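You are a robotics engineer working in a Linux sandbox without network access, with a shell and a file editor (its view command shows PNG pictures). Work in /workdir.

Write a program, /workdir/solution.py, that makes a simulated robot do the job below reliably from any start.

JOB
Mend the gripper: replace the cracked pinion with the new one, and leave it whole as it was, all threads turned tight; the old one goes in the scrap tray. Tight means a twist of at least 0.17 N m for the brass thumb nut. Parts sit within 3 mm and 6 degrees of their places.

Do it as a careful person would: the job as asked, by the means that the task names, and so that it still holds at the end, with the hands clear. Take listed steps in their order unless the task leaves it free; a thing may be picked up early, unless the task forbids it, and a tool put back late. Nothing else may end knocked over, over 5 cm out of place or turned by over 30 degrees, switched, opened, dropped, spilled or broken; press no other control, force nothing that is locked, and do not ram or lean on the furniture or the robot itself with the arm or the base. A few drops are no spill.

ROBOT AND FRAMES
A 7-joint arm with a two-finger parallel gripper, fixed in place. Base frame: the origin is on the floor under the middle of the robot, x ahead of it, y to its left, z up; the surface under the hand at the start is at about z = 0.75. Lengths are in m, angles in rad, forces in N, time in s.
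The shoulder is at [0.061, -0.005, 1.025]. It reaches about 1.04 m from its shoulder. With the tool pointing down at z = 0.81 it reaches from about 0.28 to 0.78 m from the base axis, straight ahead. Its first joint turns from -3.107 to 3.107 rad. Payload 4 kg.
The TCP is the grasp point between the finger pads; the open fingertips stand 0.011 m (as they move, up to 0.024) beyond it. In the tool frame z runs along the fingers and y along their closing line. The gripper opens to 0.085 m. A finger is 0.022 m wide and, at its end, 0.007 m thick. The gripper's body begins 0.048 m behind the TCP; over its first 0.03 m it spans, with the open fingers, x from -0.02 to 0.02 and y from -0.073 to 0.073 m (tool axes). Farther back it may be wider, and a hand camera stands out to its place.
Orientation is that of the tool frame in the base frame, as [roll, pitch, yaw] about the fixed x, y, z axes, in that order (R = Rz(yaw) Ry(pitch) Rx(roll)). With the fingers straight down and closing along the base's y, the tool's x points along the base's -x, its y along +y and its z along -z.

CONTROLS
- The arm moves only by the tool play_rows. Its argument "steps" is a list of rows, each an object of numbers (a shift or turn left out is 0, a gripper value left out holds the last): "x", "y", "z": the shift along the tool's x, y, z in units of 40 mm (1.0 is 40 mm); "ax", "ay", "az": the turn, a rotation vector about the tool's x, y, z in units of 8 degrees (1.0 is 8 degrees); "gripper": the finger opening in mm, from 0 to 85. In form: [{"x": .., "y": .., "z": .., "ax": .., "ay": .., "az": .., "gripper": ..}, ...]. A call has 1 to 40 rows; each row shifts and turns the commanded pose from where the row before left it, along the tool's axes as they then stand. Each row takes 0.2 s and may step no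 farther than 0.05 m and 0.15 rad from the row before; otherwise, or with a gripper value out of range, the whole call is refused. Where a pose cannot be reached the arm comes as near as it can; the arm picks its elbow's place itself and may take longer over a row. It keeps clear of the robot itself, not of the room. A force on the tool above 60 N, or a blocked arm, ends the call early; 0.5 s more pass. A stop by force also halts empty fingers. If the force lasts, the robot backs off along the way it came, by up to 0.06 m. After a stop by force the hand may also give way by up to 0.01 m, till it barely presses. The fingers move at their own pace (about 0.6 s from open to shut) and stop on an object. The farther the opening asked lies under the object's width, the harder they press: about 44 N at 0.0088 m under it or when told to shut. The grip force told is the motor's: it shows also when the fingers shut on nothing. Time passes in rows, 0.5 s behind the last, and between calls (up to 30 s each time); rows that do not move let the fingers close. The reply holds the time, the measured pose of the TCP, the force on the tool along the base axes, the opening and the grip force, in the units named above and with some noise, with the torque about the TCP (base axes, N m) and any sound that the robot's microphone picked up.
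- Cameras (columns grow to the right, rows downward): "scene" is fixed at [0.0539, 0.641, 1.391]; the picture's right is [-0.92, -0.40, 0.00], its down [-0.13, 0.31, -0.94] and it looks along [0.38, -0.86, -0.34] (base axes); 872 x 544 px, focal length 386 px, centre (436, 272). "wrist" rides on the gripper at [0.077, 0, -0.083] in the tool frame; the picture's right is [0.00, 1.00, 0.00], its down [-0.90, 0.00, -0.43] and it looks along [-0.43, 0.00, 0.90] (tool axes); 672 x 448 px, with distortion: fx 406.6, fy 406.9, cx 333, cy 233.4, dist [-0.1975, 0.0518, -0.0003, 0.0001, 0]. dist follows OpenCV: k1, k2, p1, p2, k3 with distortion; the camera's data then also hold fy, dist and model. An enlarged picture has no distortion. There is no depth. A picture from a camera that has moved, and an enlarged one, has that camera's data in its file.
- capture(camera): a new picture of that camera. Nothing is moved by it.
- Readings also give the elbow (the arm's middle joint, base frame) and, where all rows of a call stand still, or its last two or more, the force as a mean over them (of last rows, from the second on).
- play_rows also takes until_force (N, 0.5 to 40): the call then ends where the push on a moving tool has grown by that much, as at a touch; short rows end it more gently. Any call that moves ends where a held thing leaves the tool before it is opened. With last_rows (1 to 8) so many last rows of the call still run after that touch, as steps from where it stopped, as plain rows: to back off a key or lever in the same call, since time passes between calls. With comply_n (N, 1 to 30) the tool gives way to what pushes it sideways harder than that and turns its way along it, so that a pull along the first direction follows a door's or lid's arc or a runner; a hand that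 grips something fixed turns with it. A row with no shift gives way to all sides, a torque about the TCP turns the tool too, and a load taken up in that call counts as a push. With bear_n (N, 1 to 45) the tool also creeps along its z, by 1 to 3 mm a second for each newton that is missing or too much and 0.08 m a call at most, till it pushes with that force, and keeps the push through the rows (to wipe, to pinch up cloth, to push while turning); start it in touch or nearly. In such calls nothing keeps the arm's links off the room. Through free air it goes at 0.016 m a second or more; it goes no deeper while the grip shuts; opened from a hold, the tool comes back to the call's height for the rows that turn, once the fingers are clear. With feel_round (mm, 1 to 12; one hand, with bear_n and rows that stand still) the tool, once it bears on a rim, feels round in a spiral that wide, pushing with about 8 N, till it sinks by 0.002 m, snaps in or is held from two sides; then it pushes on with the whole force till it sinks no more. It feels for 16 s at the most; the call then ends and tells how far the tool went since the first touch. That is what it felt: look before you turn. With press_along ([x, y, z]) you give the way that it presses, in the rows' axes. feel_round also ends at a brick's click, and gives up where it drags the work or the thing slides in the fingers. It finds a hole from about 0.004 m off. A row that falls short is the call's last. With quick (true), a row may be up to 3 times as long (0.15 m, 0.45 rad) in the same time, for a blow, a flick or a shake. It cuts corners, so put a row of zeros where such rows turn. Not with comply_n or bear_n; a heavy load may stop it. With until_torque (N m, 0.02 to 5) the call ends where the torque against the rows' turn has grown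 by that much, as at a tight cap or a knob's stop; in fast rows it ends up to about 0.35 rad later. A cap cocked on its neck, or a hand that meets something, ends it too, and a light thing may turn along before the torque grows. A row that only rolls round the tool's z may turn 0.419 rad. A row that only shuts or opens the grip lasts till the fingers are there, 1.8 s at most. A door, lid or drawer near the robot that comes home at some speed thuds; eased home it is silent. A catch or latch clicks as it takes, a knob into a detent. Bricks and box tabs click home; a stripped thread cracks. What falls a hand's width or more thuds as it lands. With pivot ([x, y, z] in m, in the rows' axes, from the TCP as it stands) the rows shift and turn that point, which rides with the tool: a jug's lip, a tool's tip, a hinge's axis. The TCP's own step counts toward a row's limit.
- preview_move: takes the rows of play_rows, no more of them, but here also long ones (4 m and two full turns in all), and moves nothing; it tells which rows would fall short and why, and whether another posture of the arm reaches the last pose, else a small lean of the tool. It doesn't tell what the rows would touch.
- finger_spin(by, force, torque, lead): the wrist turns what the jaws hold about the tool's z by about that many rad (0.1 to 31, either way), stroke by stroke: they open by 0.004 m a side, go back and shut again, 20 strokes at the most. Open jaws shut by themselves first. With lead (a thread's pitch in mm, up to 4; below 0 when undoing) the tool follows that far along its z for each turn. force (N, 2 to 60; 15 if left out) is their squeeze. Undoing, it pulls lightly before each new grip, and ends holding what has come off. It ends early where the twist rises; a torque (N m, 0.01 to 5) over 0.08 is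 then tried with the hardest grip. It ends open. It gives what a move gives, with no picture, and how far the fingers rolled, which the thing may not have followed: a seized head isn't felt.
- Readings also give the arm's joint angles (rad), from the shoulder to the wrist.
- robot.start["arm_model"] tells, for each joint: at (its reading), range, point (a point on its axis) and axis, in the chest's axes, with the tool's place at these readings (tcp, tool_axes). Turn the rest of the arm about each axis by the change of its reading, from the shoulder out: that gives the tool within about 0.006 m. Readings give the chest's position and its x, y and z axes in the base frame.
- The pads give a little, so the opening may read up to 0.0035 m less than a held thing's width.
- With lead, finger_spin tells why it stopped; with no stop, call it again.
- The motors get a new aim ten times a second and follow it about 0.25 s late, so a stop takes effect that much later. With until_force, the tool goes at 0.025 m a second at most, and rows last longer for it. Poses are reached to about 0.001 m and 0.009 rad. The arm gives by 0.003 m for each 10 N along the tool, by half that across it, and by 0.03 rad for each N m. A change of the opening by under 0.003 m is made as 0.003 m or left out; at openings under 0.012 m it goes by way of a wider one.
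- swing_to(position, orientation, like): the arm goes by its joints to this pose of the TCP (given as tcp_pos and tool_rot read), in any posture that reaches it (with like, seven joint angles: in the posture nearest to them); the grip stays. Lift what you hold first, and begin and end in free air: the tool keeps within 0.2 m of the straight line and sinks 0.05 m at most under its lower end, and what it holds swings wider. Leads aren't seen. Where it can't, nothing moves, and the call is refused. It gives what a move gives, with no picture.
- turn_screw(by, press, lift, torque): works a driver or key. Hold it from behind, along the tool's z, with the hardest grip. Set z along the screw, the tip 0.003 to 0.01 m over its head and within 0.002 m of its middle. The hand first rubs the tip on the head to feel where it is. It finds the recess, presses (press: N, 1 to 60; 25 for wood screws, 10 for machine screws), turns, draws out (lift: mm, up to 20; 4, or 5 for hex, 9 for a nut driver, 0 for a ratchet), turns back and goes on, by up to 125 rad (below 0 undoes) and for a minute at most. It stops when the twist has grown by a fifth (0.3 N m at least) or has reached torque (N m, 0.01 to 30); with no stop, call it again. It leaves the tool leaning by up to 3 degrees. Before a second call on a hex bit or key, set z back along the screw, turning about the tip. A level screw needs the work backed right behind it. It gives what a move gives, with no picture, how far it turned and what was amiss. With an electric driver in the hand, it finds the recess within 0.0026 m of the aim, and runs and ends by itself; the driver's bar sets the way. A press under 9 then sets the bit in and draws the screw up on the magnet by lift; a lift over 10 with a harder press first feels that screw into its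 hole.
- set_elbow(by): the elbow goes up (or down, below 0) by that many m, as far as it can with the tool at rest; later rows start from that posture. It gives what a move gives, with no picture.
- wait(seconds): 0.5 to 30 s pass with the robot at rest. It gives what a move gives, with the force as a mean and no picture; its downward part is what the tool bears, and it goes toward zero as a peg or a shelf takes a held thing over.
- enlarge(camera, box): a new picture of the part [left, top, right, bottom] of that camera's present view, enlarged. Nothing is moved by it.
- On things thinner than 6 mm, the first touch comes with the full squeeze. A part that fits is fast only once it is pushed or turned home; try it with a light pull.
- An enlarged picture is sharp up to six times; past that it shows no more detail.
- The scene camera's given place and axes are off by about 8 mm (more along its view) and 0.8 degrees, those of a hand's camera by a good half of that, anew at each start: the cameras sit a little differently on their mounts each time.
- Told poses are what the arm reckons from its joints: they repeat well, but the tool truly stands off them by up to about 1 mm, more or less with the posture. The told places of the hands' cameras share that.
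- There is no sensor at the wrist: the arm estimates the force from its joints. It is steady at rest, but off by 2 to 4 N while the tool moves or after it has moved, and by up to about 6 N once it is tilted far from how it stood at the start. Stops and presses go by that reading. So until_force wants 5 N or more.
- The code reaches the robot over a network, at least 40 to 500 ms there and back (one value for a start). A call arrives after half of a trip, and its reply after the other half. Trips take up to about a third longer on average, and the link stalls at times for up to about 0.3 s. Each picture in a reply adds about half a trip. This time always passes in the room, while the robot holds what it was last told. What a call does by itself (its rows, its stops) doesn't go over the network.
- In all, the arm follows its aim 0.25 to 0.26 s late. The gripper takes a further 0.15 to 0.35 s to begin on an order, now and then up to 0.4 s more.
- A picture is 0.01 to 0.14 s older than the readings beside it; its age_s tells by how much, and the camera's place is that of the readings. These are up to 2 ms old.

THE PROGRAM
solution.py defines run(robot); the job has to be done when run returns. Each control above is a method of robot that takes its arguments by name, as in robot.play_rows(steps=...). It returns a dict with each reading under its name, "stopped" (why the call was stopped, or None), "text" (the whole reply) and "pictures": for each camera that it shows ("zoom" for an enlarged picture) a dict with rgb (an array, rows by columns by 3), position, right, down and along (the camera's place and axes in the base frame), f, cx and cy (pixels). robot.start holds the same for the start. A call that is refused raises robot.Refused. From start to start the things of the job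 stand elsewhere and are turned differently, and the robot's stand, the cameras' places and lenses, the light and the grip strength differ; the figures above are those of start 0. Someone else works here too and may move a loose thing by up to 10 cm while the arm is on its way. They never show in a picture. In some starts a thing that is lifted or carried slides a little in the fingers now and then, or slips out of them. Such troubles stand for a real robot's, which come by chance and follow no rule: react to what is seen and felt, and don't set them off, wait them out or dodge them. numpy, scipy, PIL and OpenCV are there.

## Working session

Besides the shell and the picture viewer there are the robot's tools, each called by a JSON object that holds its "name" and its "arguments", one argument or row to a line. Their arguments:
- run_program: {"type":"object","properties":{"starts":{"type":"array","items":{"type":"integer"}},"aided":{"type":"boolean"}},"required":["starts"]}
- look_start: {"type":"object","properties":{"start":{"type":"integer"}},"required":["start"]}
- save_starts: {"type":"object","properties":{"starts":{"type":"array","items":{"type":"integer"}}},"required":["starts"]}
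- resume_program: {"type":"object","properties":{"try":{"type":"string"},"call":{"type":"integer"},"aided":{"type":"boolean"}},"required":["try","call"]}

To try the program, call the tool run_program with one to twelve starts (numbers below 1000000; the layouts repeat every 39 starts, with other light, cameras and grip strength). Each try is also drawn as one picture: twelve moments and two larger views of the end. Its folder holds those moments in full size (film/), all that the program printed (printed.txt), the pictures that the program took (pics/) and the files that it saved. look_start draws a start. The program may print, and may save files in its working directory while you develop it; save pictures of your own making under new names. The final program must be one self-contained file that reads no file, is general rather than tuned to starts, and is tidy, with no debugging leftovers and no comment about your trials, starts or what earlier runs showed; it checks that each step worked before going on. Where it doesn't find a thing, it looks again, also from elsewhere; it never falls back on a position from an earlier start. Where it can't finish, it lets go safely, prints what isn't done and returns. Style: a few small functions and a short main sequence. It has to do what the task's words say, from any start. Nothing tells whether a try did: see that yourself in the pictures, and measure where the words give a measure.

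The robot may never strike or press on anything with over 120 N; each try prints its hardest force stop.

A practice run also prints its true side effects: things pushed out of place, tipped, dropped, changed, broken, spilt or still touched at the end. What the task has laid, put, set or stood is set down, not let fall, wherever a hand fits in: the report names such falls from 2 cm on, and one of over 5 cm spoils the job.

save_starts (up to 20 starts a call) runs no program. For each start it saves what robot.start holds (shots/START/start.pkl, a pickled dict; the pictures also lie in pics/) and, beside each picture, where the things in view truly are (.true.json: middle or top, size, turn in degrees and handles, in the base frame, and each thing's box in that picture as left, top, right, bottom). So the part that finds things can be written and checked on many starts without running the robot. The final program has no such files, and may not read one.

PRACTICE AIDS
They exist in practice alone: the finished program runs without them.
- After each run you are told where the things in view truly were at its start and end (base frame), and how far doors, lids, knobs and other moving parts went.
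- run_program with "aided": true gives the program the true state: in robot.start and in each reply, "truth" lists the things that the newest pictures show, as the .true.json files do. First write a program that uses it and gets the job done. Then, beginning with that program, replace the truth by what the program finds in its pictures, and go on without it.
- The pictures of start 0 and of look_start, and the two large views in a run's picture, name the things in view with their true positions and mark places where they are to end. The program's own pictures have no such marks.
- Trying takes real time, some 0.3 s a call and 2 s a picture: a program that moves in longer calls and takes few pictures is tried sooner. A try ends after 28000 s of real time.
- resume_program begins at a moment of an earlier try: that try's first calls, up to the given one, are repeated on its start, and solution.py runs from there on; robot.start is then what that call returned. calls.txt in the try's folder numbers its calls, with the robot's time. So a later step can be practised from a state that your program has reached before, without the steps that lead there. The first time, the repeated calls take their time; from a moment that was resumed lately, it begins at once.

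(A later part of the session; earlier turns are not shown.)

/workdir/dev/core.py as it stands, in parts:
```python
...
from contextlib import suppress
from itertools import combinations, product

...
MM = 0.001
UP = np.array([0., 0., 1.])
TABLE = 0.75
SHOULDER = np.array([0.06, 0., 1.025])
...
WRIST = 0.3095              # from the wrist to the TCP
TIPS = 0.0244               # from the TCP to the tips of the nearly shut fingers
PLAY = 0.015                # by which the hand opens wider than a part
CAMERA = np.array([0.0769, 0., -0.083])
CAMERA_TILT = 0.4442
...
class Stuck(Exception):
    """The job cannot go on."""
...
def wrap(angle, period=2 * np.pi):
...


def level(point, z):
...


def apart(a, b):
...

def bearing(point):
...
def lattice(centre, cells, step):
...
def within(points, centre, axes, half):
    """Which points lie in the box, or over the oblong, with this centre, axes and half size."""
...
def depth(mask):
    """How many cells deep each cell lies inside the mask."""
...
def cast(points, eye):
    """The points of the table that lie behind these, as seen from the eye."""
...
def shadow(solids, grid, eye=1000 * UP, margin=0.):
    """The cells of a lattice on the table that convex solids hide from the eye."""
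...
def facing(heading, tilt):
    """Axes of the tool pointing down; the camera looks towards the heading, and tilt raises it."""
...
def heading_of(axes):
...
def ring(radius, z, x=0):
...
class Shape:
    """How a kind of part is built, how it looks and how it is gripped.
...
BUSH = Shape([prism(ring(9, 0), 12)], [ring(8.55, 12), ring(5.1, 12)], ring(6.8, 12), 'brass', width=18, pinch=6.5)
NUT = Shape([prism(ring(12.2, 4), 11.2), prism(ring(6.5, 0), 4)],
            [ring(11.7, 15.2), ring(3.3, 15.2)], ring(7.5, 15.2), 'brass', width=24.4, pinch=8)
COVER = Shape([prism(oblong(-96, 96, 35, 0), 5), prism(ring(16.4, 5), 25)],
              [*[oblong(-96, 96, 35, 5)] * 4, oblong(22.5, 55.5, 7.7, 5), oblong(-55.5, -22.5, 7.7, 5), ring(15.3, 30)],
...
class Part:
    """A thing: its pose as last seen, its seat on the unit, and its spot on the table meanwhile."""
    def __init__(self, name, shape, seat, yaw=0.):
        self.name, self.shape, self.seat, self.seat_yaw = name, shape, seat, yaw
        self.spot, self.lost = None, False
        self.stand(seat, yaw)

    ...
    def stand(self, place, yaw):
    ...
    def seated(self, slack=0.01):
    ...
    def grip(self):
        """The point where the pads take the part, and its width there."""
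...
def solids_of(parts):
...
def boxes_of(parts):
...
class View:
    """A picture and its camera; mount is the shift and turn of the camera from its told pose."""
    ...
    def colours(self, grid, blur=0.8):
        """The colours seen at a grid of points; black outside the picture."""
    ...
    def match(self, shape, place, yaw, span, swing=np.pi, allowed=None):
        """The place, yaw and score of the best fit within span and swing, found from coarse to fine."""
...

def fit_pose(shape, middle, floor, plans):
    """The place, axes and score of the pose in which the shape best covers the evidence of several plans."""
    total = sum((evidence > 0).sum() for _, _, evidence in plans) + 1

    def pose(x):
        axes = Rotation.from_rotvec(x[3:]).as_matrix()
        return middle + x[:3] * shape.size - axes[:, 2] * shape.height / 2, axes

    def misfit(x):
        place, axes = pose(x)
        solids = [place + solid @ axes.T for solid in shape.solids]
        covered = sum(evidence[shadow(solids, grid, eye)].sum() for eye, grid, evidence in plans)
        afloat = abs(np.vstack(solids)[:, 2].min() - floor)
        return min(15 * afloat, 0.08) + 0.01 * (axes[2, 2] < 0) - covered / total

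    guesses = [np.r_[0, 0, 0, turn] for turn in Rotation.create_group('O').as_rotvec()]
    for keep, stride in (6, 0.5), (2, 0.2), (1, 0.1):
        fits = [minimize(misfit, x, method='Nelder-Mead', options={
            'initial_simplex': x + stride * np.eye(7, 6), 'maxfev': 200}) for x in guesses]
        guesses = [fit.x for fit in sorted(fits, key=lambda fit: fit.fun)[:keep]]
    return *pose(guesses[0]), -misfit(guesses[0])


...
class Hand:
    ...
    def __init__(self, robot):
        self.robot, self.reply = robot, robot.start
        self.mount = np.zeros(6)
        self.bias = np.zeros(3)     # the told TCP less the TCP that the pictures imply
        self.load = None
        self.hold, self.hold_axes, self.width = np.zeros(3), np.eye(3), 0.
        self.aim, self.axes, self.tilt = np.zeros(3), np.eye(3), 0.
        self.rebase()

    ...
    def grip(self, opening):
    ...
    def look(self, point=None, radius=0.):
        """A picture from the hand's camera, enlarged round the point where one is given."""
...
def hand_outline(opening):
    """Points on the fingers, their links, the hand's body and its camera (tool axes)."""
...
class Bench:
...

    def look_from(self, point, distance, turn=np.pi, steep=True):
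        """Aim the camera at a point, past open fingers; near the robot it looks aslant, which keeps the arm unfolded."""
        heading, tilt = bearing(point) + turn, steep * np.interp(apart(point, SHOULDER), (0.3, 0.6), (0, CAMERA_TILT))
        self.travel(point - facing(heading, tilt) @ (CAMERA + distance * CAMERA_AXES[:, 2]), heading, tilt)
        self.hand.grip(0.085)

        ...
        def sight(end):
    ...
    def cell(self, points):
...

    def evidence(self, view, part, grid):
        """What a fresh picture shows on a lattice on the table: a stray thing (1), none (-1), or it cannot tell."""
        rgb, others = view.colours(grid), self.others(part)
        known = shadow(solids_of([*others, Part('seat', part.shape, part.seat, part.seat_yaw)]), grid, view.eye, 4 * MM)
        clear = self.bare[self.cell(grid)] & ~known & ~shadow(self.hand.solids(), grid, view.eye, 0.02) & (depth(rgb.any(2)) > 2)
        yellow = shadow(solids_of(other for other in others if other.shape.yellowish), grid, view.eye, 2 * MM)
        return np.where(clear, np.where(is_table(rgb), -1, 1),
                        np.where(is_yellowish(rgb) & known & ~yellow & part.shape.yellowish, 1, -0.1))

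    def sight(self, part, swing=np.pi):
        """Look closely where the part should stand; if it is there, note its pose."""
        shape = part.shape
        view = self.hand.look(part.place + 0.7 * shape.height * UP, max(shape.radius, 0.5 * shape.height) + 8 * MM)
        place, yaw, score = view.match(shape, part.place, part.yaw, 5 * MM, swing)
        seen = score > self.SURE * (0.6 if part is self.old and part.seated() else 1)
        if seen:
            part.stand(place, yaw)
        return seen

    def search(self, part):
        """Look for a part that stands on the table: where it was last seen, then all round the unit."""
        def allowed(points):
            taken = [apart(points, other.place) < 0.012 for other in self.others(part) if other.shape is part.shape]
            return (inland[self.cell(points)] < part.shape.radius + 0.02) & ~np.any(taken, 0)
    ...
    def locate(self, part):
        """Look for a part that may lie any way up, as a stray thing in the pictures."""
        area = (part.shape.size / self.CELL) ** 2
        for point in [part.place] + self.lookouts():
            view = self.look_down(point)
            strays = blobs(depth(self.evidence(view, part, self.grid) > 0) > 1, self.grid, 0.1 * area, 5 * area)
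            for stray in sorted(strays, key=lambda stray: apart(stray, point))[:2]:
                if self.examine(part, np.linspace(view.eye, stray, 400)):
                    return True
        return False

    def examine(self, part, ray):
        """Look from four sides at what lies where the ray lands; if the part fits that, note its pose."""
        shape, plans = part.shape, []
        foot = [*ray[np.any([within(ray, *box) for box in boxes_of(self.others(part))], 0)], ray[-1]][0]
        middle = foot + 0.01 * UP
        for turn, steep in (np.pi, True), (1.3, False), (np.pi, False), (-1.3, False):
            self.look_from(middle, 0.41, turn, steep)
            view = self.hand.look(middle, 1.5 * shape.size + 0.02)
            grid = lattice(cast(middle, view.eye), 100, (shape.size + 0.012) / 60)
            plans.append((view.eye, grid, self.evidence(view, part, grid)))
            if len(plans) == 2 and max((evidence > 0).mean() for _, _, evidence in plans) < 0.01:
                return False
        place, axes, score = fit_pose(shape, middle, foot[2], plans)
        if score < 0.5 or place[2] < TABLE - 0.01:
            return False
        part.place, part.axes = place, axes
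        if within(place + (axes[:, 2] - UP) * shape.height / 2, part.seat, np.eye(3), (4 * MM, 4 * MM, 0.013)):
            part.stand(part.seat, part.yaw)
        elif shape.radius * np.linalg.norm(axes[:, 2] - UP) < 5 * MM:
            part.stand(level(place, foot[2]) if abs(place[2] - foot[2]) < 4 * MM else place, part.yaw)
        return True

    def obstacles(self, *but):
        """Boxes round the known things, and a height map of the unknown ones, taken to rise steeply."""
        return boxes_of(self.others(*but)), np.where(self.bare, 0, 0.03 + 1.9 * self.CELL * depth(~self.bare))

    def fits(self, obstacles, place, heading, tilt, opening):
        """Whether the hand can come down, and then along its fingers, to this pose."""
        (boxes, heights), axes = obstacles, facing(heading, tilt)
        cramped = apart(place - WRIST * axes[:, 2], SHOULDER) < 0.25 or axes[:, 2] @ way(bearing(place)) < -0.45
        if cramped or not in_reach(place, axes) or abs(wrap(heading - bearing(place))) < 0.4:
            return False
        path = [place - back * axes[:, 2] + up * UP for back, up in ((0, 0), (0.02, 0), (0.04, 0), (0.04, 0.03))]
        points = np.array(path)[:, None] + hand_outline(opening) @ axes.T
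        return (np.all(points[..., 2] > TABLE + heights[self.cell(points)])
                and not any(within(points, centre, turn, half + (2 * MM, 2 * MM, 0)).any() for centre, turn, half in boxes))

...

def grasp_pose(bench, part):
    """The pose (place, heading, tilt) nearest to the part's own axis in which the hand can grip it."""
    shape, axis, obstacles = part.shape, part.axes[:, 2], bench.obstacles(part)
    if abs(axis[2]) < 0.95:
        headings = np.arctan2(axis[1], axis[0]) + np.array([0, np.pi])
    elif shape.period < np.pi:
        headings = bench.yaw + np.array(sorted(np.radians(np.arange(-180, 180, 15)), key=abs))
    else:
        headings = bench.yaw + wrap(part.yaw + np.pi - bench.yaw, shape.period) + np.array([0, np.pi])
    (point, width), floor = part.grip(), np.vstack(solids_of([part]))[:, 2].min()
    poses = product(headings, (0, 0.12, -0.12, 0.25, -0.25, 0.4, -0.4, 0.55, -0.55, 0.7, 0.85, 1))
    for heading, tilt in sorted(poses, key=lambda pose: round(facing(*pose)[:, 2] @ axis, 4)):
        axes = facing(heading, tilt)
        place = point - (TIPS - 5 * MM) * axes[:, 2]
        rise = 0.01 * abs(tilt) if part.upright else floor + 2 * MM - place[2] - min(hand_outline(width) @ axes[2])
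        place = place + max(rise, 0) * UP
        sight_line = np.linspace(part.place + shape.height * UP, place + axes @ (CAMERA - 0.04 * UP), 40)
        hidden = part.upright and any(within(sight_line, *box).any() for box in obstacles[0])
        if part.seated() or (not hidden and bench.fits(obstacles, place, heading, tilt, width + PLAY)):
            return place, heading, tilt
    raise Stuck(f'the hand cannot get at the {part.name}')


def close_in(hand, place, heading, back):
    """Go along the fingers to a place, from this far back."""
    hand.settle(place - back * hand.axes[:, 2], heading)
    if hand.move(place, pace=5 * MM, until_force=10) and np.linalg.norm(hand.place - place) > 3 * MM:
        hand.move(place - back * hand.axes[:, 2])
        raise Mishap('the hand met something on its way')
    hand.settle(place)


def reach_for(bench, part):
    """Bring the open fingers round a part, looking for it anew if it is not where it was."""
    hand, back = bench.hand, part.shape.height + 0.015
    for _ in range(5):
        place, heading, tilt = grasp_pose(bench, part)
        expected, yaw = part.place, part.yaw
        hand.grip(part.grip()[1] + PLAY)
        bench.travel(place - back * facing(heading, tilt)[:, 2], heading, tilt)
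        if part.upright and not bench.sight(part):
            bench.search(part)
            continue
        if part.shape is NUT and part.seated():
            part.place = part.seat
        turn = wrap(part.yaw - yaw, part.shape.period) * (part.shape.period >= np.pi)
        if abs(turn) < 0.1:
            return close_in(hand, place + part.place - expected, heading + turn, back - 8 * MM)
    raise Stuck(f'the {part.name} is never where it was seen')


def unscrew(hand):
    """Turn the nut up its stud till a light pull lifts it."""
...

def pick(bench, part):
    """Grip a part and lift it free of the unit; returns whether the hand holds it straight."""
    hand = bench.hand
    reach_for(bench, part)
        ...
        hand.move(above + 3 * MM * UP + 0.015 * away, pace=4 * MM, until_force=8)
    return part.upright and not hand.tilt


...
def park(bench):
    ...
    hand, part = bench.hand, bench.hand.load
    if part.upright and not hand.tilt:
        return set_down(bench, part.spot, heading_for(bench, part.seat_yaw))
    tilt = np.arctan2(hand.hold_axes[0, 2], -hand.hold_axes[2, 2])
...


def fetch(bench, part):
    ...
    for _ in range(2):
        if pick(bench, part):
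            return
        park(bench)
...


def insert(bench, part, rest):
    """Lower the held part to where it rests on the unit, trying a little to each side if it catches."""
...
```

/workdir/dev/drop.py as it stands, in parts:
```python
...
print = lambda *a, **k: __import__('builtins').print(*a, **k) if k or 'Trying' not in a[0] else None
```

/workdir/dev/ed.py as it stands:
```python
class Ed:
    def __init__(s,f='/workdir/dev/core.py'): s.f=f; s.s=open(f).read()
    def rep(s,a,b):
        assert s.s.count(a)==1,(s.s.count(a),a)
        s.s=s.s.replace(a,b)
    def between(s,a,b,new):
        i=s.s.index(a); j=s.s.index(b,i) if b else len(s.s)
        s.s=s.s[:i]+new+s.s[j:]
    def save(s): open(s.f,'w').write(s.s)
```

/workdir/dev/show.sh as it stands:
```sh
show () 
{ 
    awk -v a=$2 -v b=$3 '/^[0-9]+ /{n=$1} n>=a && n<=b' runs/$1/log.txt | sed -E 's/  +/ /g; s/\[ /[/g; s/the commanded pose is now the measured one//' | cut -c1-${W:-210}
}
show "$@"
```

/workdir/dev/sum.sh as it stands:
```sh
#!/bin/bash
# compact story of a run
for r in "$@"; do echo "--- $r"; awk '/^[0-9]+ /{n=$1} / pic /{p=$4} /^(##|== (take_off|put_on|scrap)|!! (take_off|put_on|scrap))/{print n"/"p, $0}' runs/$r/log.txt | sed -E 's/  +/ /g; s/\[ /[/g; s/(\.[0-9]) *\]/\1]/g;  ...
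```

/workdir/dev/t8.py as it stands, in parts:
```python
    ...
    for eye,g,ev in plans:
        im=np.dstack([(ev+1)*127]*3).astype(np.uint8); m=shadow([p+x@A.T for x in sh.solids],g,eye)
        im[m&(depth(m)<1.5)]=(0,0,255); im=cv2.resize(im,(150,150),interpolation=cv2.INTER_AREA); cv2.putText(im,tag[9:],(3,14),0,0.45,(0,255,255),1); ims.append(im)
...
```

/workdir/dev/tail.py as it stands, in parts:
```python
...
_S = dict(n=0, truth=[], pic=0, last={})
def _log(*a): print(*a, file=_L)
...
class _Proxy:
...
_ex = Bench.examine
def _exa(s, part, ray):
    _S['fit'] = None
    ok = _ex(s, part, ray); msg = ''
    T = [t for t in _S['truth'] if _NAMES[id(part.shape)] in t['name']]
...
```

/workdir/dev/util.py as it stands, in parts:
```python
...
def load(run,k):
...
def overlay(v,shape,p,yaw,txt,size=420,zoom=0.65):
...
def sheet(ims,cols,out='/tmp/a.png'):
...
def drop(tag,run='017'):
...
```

View /tmp/a.png

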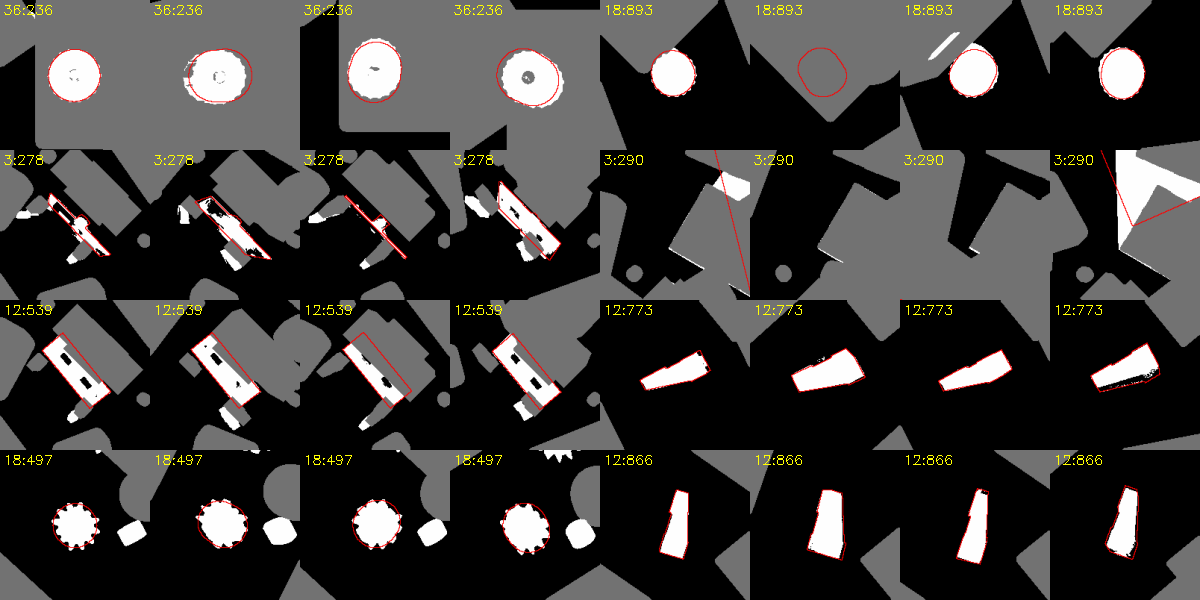

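```bash
cd /workdir && W=330 dev/show.sh 020_start18 337 338; W=330 dev/show.sh 020_start18 560 575 | grep -B3 -A1 -E "^!!|out of reach" | head -8; cat runs/020_start18/printed.txt | sort | uniq -c; python3 - <<'EOF'
import pickle,glob,numpy as np
s=pickle.load(open(sorted(glob.glob('shots/*/start.pkl'))[0],'rb'))
m=s['arm_model']
print([ (np.round(j['range'],2).tolist()) for j in (m['joints'] if 'joints' in m else list(m.values())[0])] if isinstance(m,dict) else m)
EOF
cd dev; python3 - <<'EOF'
from util import *
ims=[]
COL=Shape(NUT.solids,[ring(6.3,15.2)],ring(9,11.2),'brass')
for t in '12.11 15.9 5.11 11.10 15.3 19.3 3.9 5.8 7.1 8.3'.split():
    d=drop(t); c=level(d['truth']['centre'],TABLE); out=[]
    for pic in d['views'][1::2]:
        v=View(pic,d['mount'])
        out.append([round(float(v.match(s,c,0,3*MM)[2]),2) for s in (NUT,*[Shape(NUT.solids,[ring(11.7,11.2),ring(r,15.2)],ring(9,11.2),'brass') for r in (6,6.3,6.6)])])
    print(t,d['truth']['tilt'],out)
    ims.append(overlay(v,Shape(NUT.solids,[ring(14,15.2)],ring(14,15.2),'brass'),c,0,t,200))
sheet(ims,5)
EOF
```

```text
337 enlarge pic 62 [557.0, 205.0, 672.0, 282.0]
338 play 18 t 783.5 [966.6 -448.5 1047.2] e [-53.8 -11.4 0.1] [503. -242. -248.] F [-0.2 -0.1 -3.4] op 85.3 0 q [0.2 -0.6] ['out of reach, approached as far as the arm can: row 13 (row 13: joint 4 at its end (1 is at the shoulder); short by 0.009 m and 0.087 rad)']
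565 play 19 t 1144.1 [868.4 -472.6 1048. ] e [0.3 0.5 0.8] [-1. -2. 3.] F [-0.4 -0.3 -1.9] op 85.3 0 q [0.4 -1.6] 
566 play g85 t 1144.9 [868.6 -472.6 1047.1] e [0.3 0.2 -0.5] [-1. 1. 2.] F [-0.6 -0.3 -2.4] op 85.3 0 q [0.4 -1.6] 
567 enlarge pic 123 [511.0, 189.0, 672.0, 296.0]
568 play 18 t 1148.8 [966.1 -450.3 1045.3] e [-56.1 -11.9 -1.9] [519. -249. -253.] F [0.9 0.8 -3. ] op 85.3 0 q [0.3 -0.6] ['out of reach, approached as far as the arm can: row 13 (row 13: joint 4 at its end (1 is at the shoulder); short by 0.011 m and 0.105 rad)']
569 play 16 t 1153.2 [618.5 -330.6 1042.6] e [0.3 1.7 0.6] [-1. 2. 3.] F [1.2 0.6 -1.9] op 85.3 0 q [0.3 0.1] 
      1 The gripper is mended.
12.11 180 [[-0.3, -0.23, -0.23, -0.24], [0.68, 0.67, 0.82, 0.82], [0.71, 0.7, 0.86, 0.86]]
15.9 180 [[0.7, 0.64, 0.82, 0.84], [0.69, 0.68, 0.85, 0.85], [0.69, 0.66, 0.87, 0.89]]
5.11 180 [[0.78, 0.69, 0.86, 0.87], [0.67, 0.68, 0.86, 0.88], [0.7, 0.65, 0.82, 0.82]]
11.10 0 [[0.86, 0.35, 0.35, 0.35], [0.91, 0.44, 0.42, 0.42], [0.86, 0.39, 0.38, 0.38]]
15.3 0 [[0.91, 0.44, 0.42, 0.42], [0.89, 0.41, 0.4, 0.41], [0.92, 0.43, 0.43, 0.43]]
19.3 0 [[0.87, 0.4, 0.4, 0.39], [0.88, 0.4, 0.39, 0.4], [0.93, 0.44, 0.43, 0.43]]
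3.9 0 [[0.9, 0.42, 0.41, 0.41], [0.93, 0.45, 0.44, 0.43], [0.93, 0.45, 0.44, 0.44]]
5.8 0 [[0.91, 0.43, 0.43, 0.43], [0.89, 0.41, 0.41, 0.41], [0.92, 0.44, 0.45, 0.45]]
7.1 0 [[0.91, 0.43, 0.42, 0.43], [0.92, 0.45, 0.44, 0.43], [0.88, 0.41, 0.41, 0.4]]
8.3 0 [[0.88, 0.39, 0.38, 0.38], [0.92, 0.43, 0.43, 0.43], [0.86, 0.38, 0.36, 0.36]]Traceback (most recent call last):
  File "<stdin>", line 4, in <module>
TypeError: 'float' object is not subscriptable
```

View /tmp/a.png

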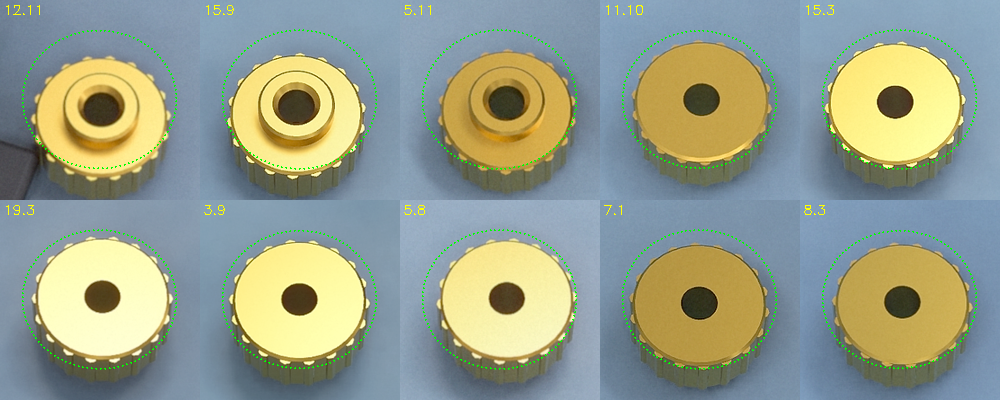

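```bash
cd /workdir && python3 - <<'EOF'
import pickle,glob,numpy as np
s=pickle.load(open(sorted(glob.glob('shots/*/start.pkl'))[0],'rb'))
m=s['arm_model']
print(str(m)[:900])
EOF
grep -n "^779 " runs/020_start12/calls.txt | cut -c1-200
```

```text
{'at': [0.2412, 0.22969, 0.65397, 1.47585, -0.13893, 1.4837, -2.72917], 'range': [[-3.05433, 3.05433], [-2.19911, 2.19911], [-3.05433, 3.05433], [0.03491, 2.53073], [-3.05433, 3.05433], [-2.04204, 2.04204], [-3.05433, 3.05433]], 'point': [[0.06, 0.0, -0.1284], [0.0613, -0.0052, 0.0], [0.1093, 0.0, 0.2049], [0.1583, 0.0173, 0.4088], [0.351, -0.0601, 0.3897], [0.4477, -0.1022, 0.3805], [0.4477, -0.1021, 0.213]], 'axis': [[0.0, 0.0, 1.0], [-0.2388, 0.9711, 0.0], [-0.221, -0.0544, -0.9738], [0.3857, 0.9122, -0.1385], [-0.9127, 0.3992, 0.0874], [0.4007, 0.9162, -0.0005], [0.0006, 0.0003, 1.0]], 'slides': [False, False, False, False, False, False, False], 'tcp': [0.4476, -0.1022, 0.071], 'tool_axes': [[-1.0, -0.0001, 0.0006], [-0.0001, 1.0, -0.0003], [-0.0006, -0.0003, -1.0]]}
779:779 1595.5 s play_rows
```

```bash
cd /workdir && cat > /tmp/e6.py <<'EOF'
import sys; sys.path.insert(0,'/workdir/dev')
from ed import Ed
e=Ed()
e.rep('''COVER = Shape(''','''UPTURNED_NUT = Shape(NUT.solids, [ring(11.7, 11.2), ring(6.5, 15.2)], ring(9, 11.2), 'brass')
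COVER = Shape(''')
e.between('''def fit_pose''','''    guesses = [np''','''def fit_pose(shape, start, floor, plans):
    """The middle, axes and score of the pose in which the shape best covers the evidence of several plans."""
    total = sum((evidence > 0).sum() for _, _, evidence in plans) + 1

    def pose(x):
        return start + x[:3] * shape.size, Rotation.from_rotvec(x[3:]).as_matrix()

    def misfit(x):
        middle, axes = pose(x)
        solids = [middle + (solid - shape.height / 2 * UP) @ axes.T for solid in shape.solids]
        covered = sum(evidence[shadow(solids, grid, eye)].sum() for eye, grid, evidence in plans)
        afloat = abs(np.vstack(solids)[:, 2].min() - floor)
        return min(15 * afloat, 0.06) - covered / total

''')
e.rep("self.spot, self.lost = None, False","self.spot, self.lost, self.misses = None, False, 0")
e.rep("self.hold, self.hold_axes, self.width = np.zeros(3), np.eye(3), 0.","self.hold, self.hold_axes, self.width, self.straight = np.zeros(3), np.eye(3), 0., False")
e.between('''    def evidence(self''','''        yellow = shadow''','''    def evidence(self, view, part, grid):
        """What a fresh picture shows on a lattice on the table: a stray thing (1), none (-1), or it cannot tell."""
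        rgb, others, unknown = view.colours(grid), self.others(part), depth(~self.bare) > 4
        known = shadow(solids_of([*others, Part('seat', part.shape, part.seat, part.seat_yaw)]), grid, view.eye, 4 * MM)
        hidden = np.any([unknown[self.cell(grid + share * (view.eye - grid))] for share in np.arange(0, 0.7, 0.1)], 0)
        hidden |= shadow(self.hand.solids(), grid, view.eye) | ~rgb.any(2)
        clear = self.bare[self.cell(grid)] & ~known & (depth(~hidden) * apart(grid[0, 0], grid[0, 1]) > 0.016)
''')
e.rep('''        if seen:
            part.stand(place, yaw)
        return seen
''','''        if seen:
            part.stand(place, yaw)
        if seen and shape is NUT and not part.seated():
            place, _, upturned = view.match(UPTURNED_NUT, place, 0, 5 * MM)
            if upturned > max(0.9 * score, 0.55):
                part.place, part.axes = place + shape.height * UP, np.diag([1., -1, -1])
        return seen
''')
e.rep('''                if self.examine(part, np.linspace(view.eye, stray, 400)):
''','''                if apart(stray, SHOULDER) < 0.9 and self.examine(part, self.landing(part, view.eye, stray)):
''')
e.between('''    def examine(self''','''    def obstacles''','''    def landing(self, part, start, end):
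        """Where a line first meets something that the part could lie on."""
        line = np.linspace(start, end, 800)
        inside = [within(line, centre, axes, half) for centre, axes, half in boxes_of(self.others(part)) if min(half[:2]) > 0.02]
        return [*line[np.any(inside, 0)], end][0]

    def examine(self, part, foot):
        """Look from four sides at what lies at this point; if the part fits that, note its pose."""
        shape, start, plans = part.shape, foot + 0.01 * UP, []
        for turn in np.pi, 1.9, 0.5, -1.9:
            self.look_from(start, 0.41, turn)
            view = self.hand.look(start, 1.5 * shape.size + 0.035)
            grid = lattice(cast(start, view.eye), 100, (shape.size + 0.012) / 60)
            plans.append((view.eye, grid, self.evidence(view, part, grid)))
            if len(plans) == 2 and max((evidence > 0).mean() for _, _, evidence in plans) < 0.01:
                return False
        middle, axes, score = fit_pose(shape, start, foot[2], plans)
        if score < 0.5 or np.linalg.norm(middle - start) > shape.size + 0.015 or middle[2] < TABLE:
            return False
        place, floor = middle - shape.height / 2 * UP, self.landing(part, middle, level(middle, TABLE))
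        if within(place, part.seat, np.eye(3), (4 * MM, 4 * MM, 0.016)):
            part.stand(part.seat, heading_of(axes))
        elif shape.radius * apart(axes[:, 2], 0) < 5 * MM and (axes[2, 2] > 0 or shape in (NUT, BUSH)):
            part.stand(floor if abs(place[2] - floor[2]) < 6 * MM else place, heading_of(axes))
        else:
            part.place, part.axes = middle - shape.height / 2 * axes[:, 2], axes
        return True

''')
e.rep('''    def look_from(self, point, distance, turn=np.pi, steep=True):
        """Aim the camera at a point, past open fingers; near the robot it looks aslant, which keeps the arm unfolded."""
        heading, tilt = bearing(point) + turn, steep * np.interp(apart(point, SHOULDER), (0.3, 0.6), (0, CAMERA_TILT))
''','''    def look_from(self, point, distance, turn=np.pi):
        """Aim the camera at a point, past open fingers: aslant from a side, or as steeply as keeps the arm unfolded."""
        heading, tilt = bearing(point) + turn, (turn == np.pi) * np.interp(apart(point, SHOULDER), (0.3, 0.6), (0, CAMERA_TILT))
''')
e.rep("apart(place - WRIST * axes[:, 2], SHOULDER) < 0.25 or","apart(place - (WRIST + 0.085) * axes[:, 2], SHOULDER) < 0.26 or")
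e.between('''def grasp_pose''','''def close_in''','''def grasp_poses(bench, part):
    """The poses (place, heading, tilt) in which the hand can grip the part, those nearest to its axis first."""
    shape, axis, obstacles = part.shape, part.axes[:, 2], bench.obstacles(part)
    if abs(axis[2]) < 0.95:
        headings = np.arctan2(axis[1], axis[0]) + np.radians([0, 180])
    elif shape.period < np.pi:
        headings = bench.yaw + np.radians(sorted(range(-180, 180, 15), key=abs))
    else:
        headings = bench.yaw + wrap(part.yaw + np.pi - bench.yaw, shape.period) + np.radians([0, 180, 90, 270])
    (point, width), floor = part.grip(), np.vstack(solids_of([part]))[:, 2].min()
    poses = product(headings, (0, 0.12, -0.12, 0.25, -0.25, 0.4, -0.4, 0.55, -0.55, 0.7, 0.85, 1))
    for heading, tilt in sorted(poses, key=lambda pose: round(facing(*pose)[:, 2] @ axis, 4)):
        axes = facing(heading, tilt)
        place = point - (TIPS - 5 * MM) * axes[:, 2]
        rise = 0.01 * abs(tilt) if part.upright else floor + 2 * MM - place[2] - min(hand_outline(width) @ axes[2])
        place = place + max(rise, 0) * UP
        sight_line = np.linspace(part.place + shape.height * UP, place + axes @ (CAMERA - 0.04 * UP), 40)
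        hidden = part.upright and any(within(sight_line, *box).any() for box in obstacles[0])
        if part.seated() or (not hidden and bench.fits(obstacles, place, heading, tilt, width + PLAY)):
            yield place, heading, tilt
    raise Stuck(f'the hand cannot get at the {part.name}')


''')
e.rep('''    hand, back = bench.hand, part.shape.height + 0.015
    for _ in range(5):
        place, heading, tilt = grasp_pose(bench, part)
        expected, yaw = part.place, part.yaw
''','''    hand, back, tried = bench.hand, part.shape.height + 0.015, 0 if part.seated() else part.misses
    part.misses += 1
    for _ in range(5):
        place, heading, tilt = next(islice(grasp_poses(bench, part), tried, None))
        expected, yaw, upright = part.place, part.yaw, part.upright
''')
e.rep("        if part.upright and not bench.sight(part):","        if upright and not bench.sight(part):")
e.rep("        if abs(turn) < 0.1:","        if abs(turn) < 0.1 and part.upright == upright:")
e.rep("from itertools import combinations, product","from itertools import combinations, islice, product")
e.rep('''    """Grip a part and lift it free of the unit; returns whether the hand holds it straight."""''','''    """Grip a part, note how it sits between the pads, and lift it free of the unit."""''')
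e.rep('''    if part.shape is NUT and part.seated():
        unscrew(hand)
    hand.load, above = part, hand.aim - hand.bias
''','''    crosswise = part.shape.period >= np.pi and abs(hand.hold_axes[1, 1]) < 0.9
    hand.straight = part.upright and not (hand.tilt or crosswise)
    if part.shape is NUT and part.seated():
        unscrew(hand)
    hand.load, part.misses, above = part, 0, hand.aim - hand.bias
''')
e.rep("    return part.upright and not hand.tilt\n","")
e.rep("    if part.upright and not hand.tilt:\n","    if hand.straight:\n")
e.rep('''        if pick(bench, part):
''','''        pick(bench, part)
        if bench.hand.straight:
''')
e.save()
e=Ed('/workdir/dev/tail.py')
e.rep("def _exa(s, part, ray):\n    _S['fit'] = None\n    ok = _ex(s, part, ray)","def _exa(s, part, foot):\n    _S['fit'] = None; ray = [foot]\n    ok = _ex(s, part, foot)")
e.save()
e=Ed('/workdir/dev/t8.py'); e.rep("[p+x@A.T for","[p+(x-sh.height/2*UP)@A.T for"); e.save()
EOF
python3 /tmp/e6.py; cat > dev/drop.py <<'EOF'

# ---- practice: drop carried parts at a random moment ----
_rng = np.random.default_rng(int(abs(_time.time() * 1e6)) % 2 ** 31)
_D = dict(k=None)
_pg = _Proxy.__getattr__
def _dg(s, name):
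    f = _pg(s, name)
    if name != 'play_rows': return f
    def call(**kw):
        h, rows = _S['hand'], kw['steps']
        if _S['n'] > _D.get('limit', 1e9): raise Stuck('harness: step too long')
        if _D['k'] is not None and h.load and 'gripper' not in rows[0] and not kw.get('until_force'):
            if _D['k'] < len(rows):
                k = _D['k']; _D['k'] = None
                head = [dict(r) for r in rows[:k + 3]] + [{}] * 2
                head[k]['gripper'] = h.width * 1000 + 3.5
                _log('## DROP', h.load.name)
                f(steps=head); r = f(steps=[{'gripper': 0}])
                return f(steps=rows[k + 3:]) if r['opening'] > 0.004 and rows[k + 3:] else r
            _D['k'] -= len(rows)
        return f(**kw)
    return call
_Proxy.__getattr__ = _dg
_persist = persist
def persist(step, bench, part):
    chance = {'cover': 0.3, 'finger': 0.35}.get(part.name, 0.8)
    _D['k'] = int(_rng.integers(2, 50 if part.shape is NUT and _D.get('on') else 22)) if _rng.random() < chance else None
    _D['limit'] = _S['n'] + 330
    if part is bench.old: _D['on'] = True
    try: _persist(step, bench, part)
    finally: _D['k'] = None; _D['limit'] = 1e9
print = lambda *a, **k: __import__('builtins').print(*a, **k) if k or 'Trying' not in a[0] else None
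EOF
cat dev/core.py dev/tail.py dev/drop.py > solution.py; python3 -c "import runpy; runpy.run_path('solution.py')"
```

```text
(no output)
```

{"name": "run_program", "arguments": {
  "starts": [3,12,36,18],
  "aided": true
}}

```text
start 3: the program ran to its end; ended at 1424 s after 701 calls; force stops 0; side effects: none; picture: runs/021_start3/film.png
truly, at the start (base frame, m): new pinion middle [0.382, -0.447, 0.761], turned 16.0 degrees; gripper cover middle [0.506, -0.35, 0.834], turned -135.0 degrees; gripper finger middle [0.479, -0.376, 0.861], turned -135.0 degrees; brass thumb nut middle [0.562, -0.294, 0.832], turned -135.0 degrees; gripper finger middle [0.532, -0.324, 0.861], turned 45.0 degrees; brass thumb nut middle [0.449, -0.407, 0.832], turned -135.0 degrees; scrap tray top [0.236, -0.472, 0.754], turned -175.0 degrees
truly, at the end (base frame, m): jaw rack middle [0.494, -0.35, 0.823], turned -135.0 degrees; jaw rack middle [0.518, -0.351, 0.823], turned 45.0 degrees; gripper cover middle [0.506, -0.35, 0.834], turned -135.0 degrees; gripper finger middle [0.366, -0.3, 0.785], turned -154.0 degrees; brass thumb nut middle [0.635, -0.241, 0.757], turned -120.0 degrees; gripper finger middle [0.475, -0.21, 0.785], turned 45.0 degrees; brass thumb nut middle [0.364, -0.341, 0.762], turned -68.0 degrees; cracked pinion middle [0.237, -0.473, 0.765], turned -135.0 degrees; scrap tray top [0.236, -0.472, 0.754], turned -175.0 degrees; scrap tray middle [0.236, -0.472, 0.763], turned -175.0 degrees; leaflet middle [0.698, -0.487, 0.883], turned -149.0 degrees
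The gripper is not mended: the hand cannot get at the thumb nut.

start 12: the program ran to its end; ended at 1527 s after 770 calls; force stops 0; side effects: none; picture: runs/021_start12/film.png
truly, at the start (base frame, m): new pinion middle [0.32, -0.423, 0.761], turned -26.0 degrees; gripper cover middle [0.541, -0.385, 0.834], turned -135.0 degrees; gripper finger middle [0.515, -0.412, 0.861], turned -135.0 degrees; brass thumb nut middle [0.598, -0.329, 0.832], turned -135.0 degrees; gripper finger middle [0.567, -0.359, 0.861], turned 45.0 degrees; brass thumb nut middle [0.484, -0.442, 0.832], turned -135.0 degrees; scrap tray top [0.253, -0.608, 0.754], turned -115.0 degrees
truly, at the end (base frame, m): jaw rack middle [0.529, -0.385, 0.823], turned -135.0 degrees; jaw rack middle [0.553, -0.386, 0.823], turned 45.0 degrees; new pinion middle [0.32, -0.423, 0.761], turned -26.0 degrees; brass bush middle [0.572, -0.165, 0.756], turned -134.0 degrees; gripper cover middle [0.381, -0.226, 0.765], turned -135.0 degrees; gripper finger middle [0.402, -0.356, 0.785], turned -135.0 degrees; brass thumb nut middle [0.532, -0.236, 0.757], turned -122.0 degrees; gripper finger middle [0.631, -0.237, 0.785], turned 45.0 degrees; brass thumb nut middle [0.46, -0.297, 0.757], turned -116.0 degrees; cracked pinion middle [0.53, -0.4, 0.825], turned 109.0 degrees; scrap tray top [0.253, -0.608, 0.754], turned -115.0 degrees; leaflet middle [0.701, -0.599, 0.883], turned -141.0 degrees
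The gripper is not mended: the cracked pinion is never where it was seen.

start 36: the program ran to its end; ended at 847 s after 433 calls; force stops 0; side effects: none; picture: runs/021_start36/film.png
truly, at the start (base frame, m): new pinion middle [0.136, -0.424, 0.761], turned -97.0 degrees; gripper cover middle [0.26, -0.555, 0.834], turned -180.0 degrees; gripper finger middle [0.223, -0.555, 0.861], turned -180.0 degrees; brass thumb nut middle [0.34, -0.555, 0.832], turned -180.0 degrees; gripper finger middle [0.297, -0.555, 0.861], turned 0.0 degrees; brass thumb nut middle [0.18, -0.555, 0.832], turned -180.0 degrees; scrap tray top [0.088, -0.578, 0.754], turned -33.0 degrees; scrap tray middle [0.088, -0.578, 0.763], turned -33.0 degrees
truly, at the end (base frame, m): jaw rack middle [0.251, -0.546, 0.823], turned -180.0 degrees; jaw rack middle [0.269, -0.564, 0.823], turned 0.0 degrees; new pinion middle [0.136, -0.424, 0.761], turned -97.0 degrees; gripper cover middle [0.26, -0.555, 0.834], turned -180.0 degrees; gripper finger middle [0.231, -0.435, 0.785], turned 180.0 degrees; brass thumb nut middle [0.43, -0.542, 0.762], turned 180.0 degrees; gripper finger middle [0.32, -0.436, 0.785], turned 0.0 degrees; brass thumb nut middle [0.18, -0.555, 0.832], turned -180.0 degrees; scrap tray top [0.088, -0.578, 0.754], turned -33.0 degrees; leaflet middle [0.157, -0.793, 0.883], turned 175.0 degrees
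The gripper is not mended: harness: step too long.

start 18: the program ran to its end; ended at 876 s after 388 calls; force stops 0; side effects: none; picture: runs/021_start18/film.png
truly, at the start (base frame, m): new pinion middle [0.524, -0.486, 0.761], turned 58.0 degrees; gripper cover middle [0.647, -0.35, 0.834], turned -135.0 degrees; gripper finger middle [0.621, -0.376, 0.861], turned -135.0 degrees; brass thumb nut middle [0.704, -0.294, 0.832], turned -135.0 degrees; gripper finger middle [0.673, -0.324, 0.861], turned 45.0 degrees; brass thumb nut middle [0.59, -0.407, 0.832], turned -135.0 degrees; scrap tray top [0.374, -0.586, 0.754], turned -145.0 degrees
truly, at the end (base frame, m): jaw rack middle [0.634, -0.35, 0.823], turned -135.0 degrees; jaw rack middle [0.659, -0.35, 0.823], turned 45.0 degrees; new pinion middle [0.524, -0.486, 0.761], turned 58.0 degrees; brass bush middle [0.672, -0.282, 0.828], turned -179.0 degrees; gripper cover middle [0.499, -0.169, 0.765], turned -135.0 degrees; gripper finger middle [0.546, -0.27, 0.785], turned -45.0 degrees; brass thumb nut middle [0.656, -0.121, 0.757], turned 39.0 degrees; gripper finger middle [0.617, -0.21, 0.785], turned 45.0 degrees; brass thumb nut middle [0.487, -0.381, 0.757], turned 130.0 degrees; cracked pinion middle [0.647, -0.35, 0.82], turned -135.0 degrees; scrap tray top [0.374, -0.586, 0.754], turned -145.0 degrees
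The gripper is not mended: the hand cannot get at the bush.
```

```bash
cd /workdir; N=400 dev/sum.sh 021_start{3,12,36,18} | grep -v "== " | grep -v "!! take_off.*XX" | uniq -f3 | sed 's/## //; s/examine //'
```

```text
--- 021_start3
138/33 DROP thumb nut
161/38 thumb nut True 0.92 at [80.1 0.5] true [80.1 0.1 88. ] tilt 0 got 0 err [0. -0.2 -6.4]
212/45 thumb nut True 0.93 at [136.1 55.6] true [134.5 54.6 12. ] tilt 90 got 92 err [-0.9 -1.2 0.5]
230/47 !! take_off thumb nut does not stand where it was put
246/52 thumb nut True 0.94 at [173.7 -14.8] true [175.6 -14.6 12. ] tilt 90 got 91 err [-1.7 -1.7 0.2]
266/54 !! take_off thumb nut does not stand where it was put
282/59 thumb nut True 0.94 at [166.3 71.3] true [165.6 70.2 12. ] tilt 90 got 91 err [1.2 1.2 0.3]
334/63 DROP thumb nut
356/68 thumb nut True 0.95 at [-142.8 131.2] true [-144.2 129.3 7. ] tilt 0 got 0 err [0.4 -0.1 0.6]
386/73 DROP cover
448/85 DROP bush
475/92 bush False 0.34 at [24.9 2.1] true [0.9 0.1 87. ] tilt 0
556/109 DROP new pinion
575/114 new pinion True 0.83 at [-37.5 86. ] true [-36.7 85.6 11. ] tilt 0 got 0 err [0.3 -0.6 0. ]
608/117 DROP bush
628/122 bush True 0.95 at [80.3 202.1] true [81.3 199.5 6. ] tilt 0 got 0 err [-0.1 -0.4 0. ]
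678/127 DROP thumb nut
697/132 thumb nut True 0.75 at [-97. 109.7] true [-93.2 106.7 12. ] tilt 90 got 92 err [-0.6 -1.3 0.4]
700/133 !! take_off Stuck the hand cannot get at the thumb nut
--- 021_start12
111/36 DROP finger
115/36 !! take_off arm was held up
157/41 finger True 0.59 at [72.9 126.7] true [80. 117.9 35. ] tilt 0 got 0 err [0.4 1.5 0. ]
207/46 DROP thumb nut
229/51 thumb nut True 0.92 at [79.8 0.1] true [80. -0.9 88. ] tilt 0 got 0 err [-0.7 0.6 -6.4]
319/61 thumb nut True 0.91 at [-79.3 0. ] true [-80.5 -0.3 88. ] tilt 0 got 0 err [0.1 0.5 -6.4]
370/68 thumb nut True 0.92 at [-19.8 128.9] true [-21.2 124.2 12. ] tilt 90 got 90 err [-0. 0.4 0.2]
389/70 !! take_off thumb nut does not stand where it was put
405/75 thumb nut True 0.93 at [-178.7 -1.1] true [-178. -1.8 12. ] tilt 90 got 90 err [-1.7 -0.6 0.1]
460/82 DROP bush
480/87 bush True 0.93 at [-168.8 -1.5] true [-169.6 -1.8 6. ] tilt 0 got 0 err [-0.6 0.5 0. ]
526/94 DROP cracked pinion
545/99 cracked pinion True 0.92 at [-14.8 -2.4] true [-18.2 -3.1 75. ] tilt 101 got 0 err [0.9 3.5 5. ]
593/116 cracked pinion True 0.92 at [-16. -1.4] true [-18.2 -3.1 75. ] tilt 101 got 0 err [1.2 4.1 5. ]
637/131 cracked pinion True 0.92 at [-15.9 -1.5] true [-18.2 -3.1 75. ] tilt 101 got 0 err [1.7 3.9 4.9]
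682/146 cracked pinion True 0.92 at [-15.7 -1.5] true [-18.2 -3.1 75. ] tilt 101 got 0 err [1.5 4. 5. ]
724/160 cracked pinion True 0.92 at [-15.4 -2.1] true [-18.2 -3.1 75. ] tilt 101 got 0 err [2.5 2.7 5. ]
769/175 cracked pinion True 0.92 at [-15.7 -1.4] true [-18.2 -3.1 75. ] tilt 101 got 0 err [1.6 4.2 4.9]
769/175 !! scrap Stuck the cracked pinion is never where it was seen
--- 021_start36
130/30 DROP thumb nut
151/35 thumb nut True 0.87 at [117. -3.] true [116.4 -2.9 7. ] tilt 180 got 0 err [1.4 0.2 0.6]
177/38 !! take_off thumb nut does not stand where it was put
193/43 thumb nut True 0.95 at [153. 73.2] true [153.3 73.1 12. ] tilt 90 got 90 err [0.5 0. 0.2]
215/45 !! take_off thumb nut does not stand where it was put
231/50 thumb nut True 0.94 at [181.5 -12. ] true [178.4 -11.9 12. ] tilt 90 got 90 err [0.8 0.1 0.2]
249/52 !! take_off thumb nut does not stand where it was put
265/57 thumb nut True 0.95 at [169.6 64.5] true [166.3 64.1 12. ] tilt 90 got 90 err [1.1 0.2 0.2]
283/59 !! take_off thumb nut does not stand where it was put
299/64 thumb nut True 0.94 at [147.7 151.2] true [146.3 150.1 12. ] tilt 90 got 91 err [1.1 0.1 0.2]
319/66 !! take_off thumb nut does not stand where it was put
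336/71 thumb nut True 0.92 at [170. 29.2] true [168.4 27.1 12. ] tilt 90 got 90 err [1.2 0.6 0.2]
372/77 thumb nut True 0.96 at [196.9 99. ] true [195.3 98.1 7. ] tilt 180 got 0 err [0.5 0.5 0.6]
400/80 !! take_off thumb nut does not stand where it was put
416/85 thumb nut True 0.94 at [170.3 12.5] true [169.4 13.1 12. ] tilt 90 got 90 err [0.5 0.3 0.2]
432/86 !! take_off Stuck harness: step too long
--- 021_start18
68/24 DROP finger
87/29 finger True 0.93 at [-93.1 213.6] true [-93. 205.4 12. ] tilt 95 got 94 err [1. 5.3 1.7]
124/33 DROP finger
170/36 DROP thumb nut
191/41 thumb nut True 0.94 at [154.9 71.2] true [154.3 70.7 7. ] tilt 0 got 0 err [-0.4 0.4 0.6]
238/46 DROP thumb nut
260/51 thumb nut True 0.91 at [-79. -0.4] true [-80.5 0.3 88. ] tilt 0 got 0 err [0.6 0.1 -6.4]
336/59 DROP bush
355/64 bush True 0.93 at [64.2 29.8] true [64.5 30.5 78. ] tilt 90 got 0 err [0.1 0.4 -3.1]
367/66 !! take_off bush was not gripped
384/71 bush True 0.97 at [66.2 30.4] true [65.9 30.5 78. ] tilt 90 got 92 err [0.2 0.2 0.1]
387/72 !! take_off Stuck the hand cannot get at the bush
```

```bash
cd /workdir && W=170 dev/show.sh 021_start3 216 230; W=170 dev/show.sh 021_start36 240 249;  python3 dev/util.py 3 0.5 021_start3:47,54,61 021_start36:38,45,52
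```

```text
216 play g39 t 496.5 [581.4 -204.8 1043.1] e [0.5 -0.5 0.4] [2. -0. -1.] F [0.3 1.1 0. ] op 39.9 0 q [-0.1 -0.1] 
217 play 12 t 499.6 [561.4 -217.6 895.1] e [0.4 -0.3 -0.3] [2. -1. 6.] F [0.5 1. 1.5] op 39.9 0 q [-0.3 0.9] 
218 play 5 t 501.2 [560.7 -217.5 812.4] e [-0.3 -0.2 -0. ] [-0. -0. 3.] F [2.1 0.5 0.9] op 39.9 0 q [-0.3 0.8] 
219 play 2 t 502.3 [560.9 -217.4 804. ] e [-0.1 -0.1 -0.4] [1. 1. 3.] F [3.1 -0.1 2.4] op 39.9 0 q [-0.3 0.8] 
220 play 6 10 t 504.3 [560.1 -217.6 782.4] e [-0.9 -0.3 0.2] [1. 1. -0.] F [0.9 0.9 0.1] op 39.9 0 q [-0.3 0.8] 
221 play 2 t 505.3 [561.4 -217.3 782.1] e [0.4 0. -0.1] [1. 1. -6.] F [0.9 0.9 0.9] op 39.9 0 q [-0.3 0.8] 
222 play g0 t 506.6 [560.8 -217.1 781.6] e [-0.4 0.2 -0.6] [3. 2. -5.] F [1.2 0.5 0.6] op 23.4 33 q [-0.3 0.8] 
== park
223 play 6 t 508.5 [561. -216.7 895.5] e [-0.2 0.6 0.1] [3. 2. -6.] F [2. 0.5 -0.2] op 23.4 34 q [-0.3 0.9] 
224 play 5 t 510.2 [639.2 -236.9 894.1] e [0.2 -0.8 -1.3] [-3. 6. 0.] F [0.7 2.2 0.5] op 23.4 34 q [-0.3 1. ] 
225 play 5 t 512.0 [638.5 -236. 811.1] e [-0.5 0.1 -0.2] [-4. -2. -0.] F [0.2 0.8 0.2] op 23.4 34 q [-0.3 1. ] 
226 play 6 8 t 513.8 [638.9 -236.6 787.6] e [-0.1 -0.5 0.3] [-4. -2. -0.] F [1.7 1.9 0.9] op 23.4 34 q [-0.3 1. ] 
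227 play 7 7 t 515.9 [639.2 -236.4 781.7] e [0.2 -0.3 8.4] [-4. -2. -0.] F [2. 1. 1.8] op 23.4 34 q [-0.3 1. ] ["stopped in row 7: the force on the tool changed by as muc
228 play g39 t 517.2 [639.3 -236.5 781.7] e [0.2 -0.3 0. ] [-3. -1. -0.] F [2.2 1.1 1.5] op 39.5 0 q [-0.3 1. ] 
229 play 5 t 518.9 [640.7 -235.6 812.1] e [0.5 -0. 0.2] [-2. -3. -0.] F [1.5 0.6 -0.2] op 39.5 0 q [-0.3 1. ] 
230 enlarge pic 47 [244.0, 192.0, 413.0, 305.0]
 truth brass thumb nut [640. -237. 747.] -45.0 tilt 90
 match nut score 0.18 [645.9 -231.3 750. ] 45.0 moved [0.5 -0.7] span 5 grain 0.10 err [6. 6.4 3. ] 0.0
!! park Mishap the thumb nut does not stand where it was put
!! take_off Mishap the thumb nut does not stand where it was put
240 play 2 t 483.5 [443.1 -567.5 781.5] e [-0.2 -0.3 -0.2] [4. -0. -0.] F [-0.6 0. 0.6] op 39.1 0 q [0.5 -2.1] 
241 play g0 t 485.0 [443.1 -567.5 781.7] e [-0.1 -0.1 0.1] [3. -0. -0.] F [-0.7 0.3 1.1] op 23.9 42 q [0.5 -2.1] 
== park
242 play 6 t 486.9 [443.3 -567.5 894.3] e [0.1 -0.1 -0.9] [7. -0. 2.] F [-0.5 -1.1 -0.9] op 23.9 42 q [0.5 -2.1] 
243 play 5 t 488.7 [431.6 -485.4 895.5] e [0.1 -0.1 0.3] [4. 1. -1.] F [-0.5 -0.8 -0.4] op 23.9 42 q [0.5 -2.1] 
244 play 5 t 491.1 [431.2 -485.6 811.7] e [-0.3 -0.3 0. ] [4. 1. -1.] F [-0.4 -0.5 1. ] op 23.9 42 q [0.5 -2.1] 
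245 play 6 8 t 493.7 [431.2 -485.8 788.1] e [-0.3 -0.5 0.4] [4. 1. -1.] F [-0.6 -1.9 1.4] op 23.9 42 q [0.5 -2. ] 
246 play 7 7 t 495.7 [431.2 -485.7 781.6] e [-0.3 -0.4 7.9] [4. 1. -1.] F [0.1 0.8 2. ] op 23.9 42 q [0.5 -2. ] ["stopped in row 7: the force on the tool changed by as mu
247 play g39 t 497.1 [431.2 -485.7 781.6] e [-0.1 -0.2 0. ] [3. 1. -1.] F [0.2 0.6 1.6] op 39.5 0 q [0.5 -2. ] 
248 play 5 t 498.8 [434.8 -486.4 811.5] e [0. -0.7 -0.1] [3. 1. -1.] F [-1.2 -0.1 -1.8] op 39.5 0 q [0.5 -2.1] 
249 enlarge pic 52 [254.0, 190.0, 416.0, 298.0]
 truth brass thumb nut [427. -491. 747.] 90.0 tilt 90
 match nut score 0.09 [425. -490.7 750. ] 179.9 moved [4.4 -5.8] span 5 grain 0.10 err [-2.7 -0.3 3.1] 0.0
!! park Mishap the thumb nut does not stand where it was put
!! take_off Mishap the thumb nut does not stand where it was put
```

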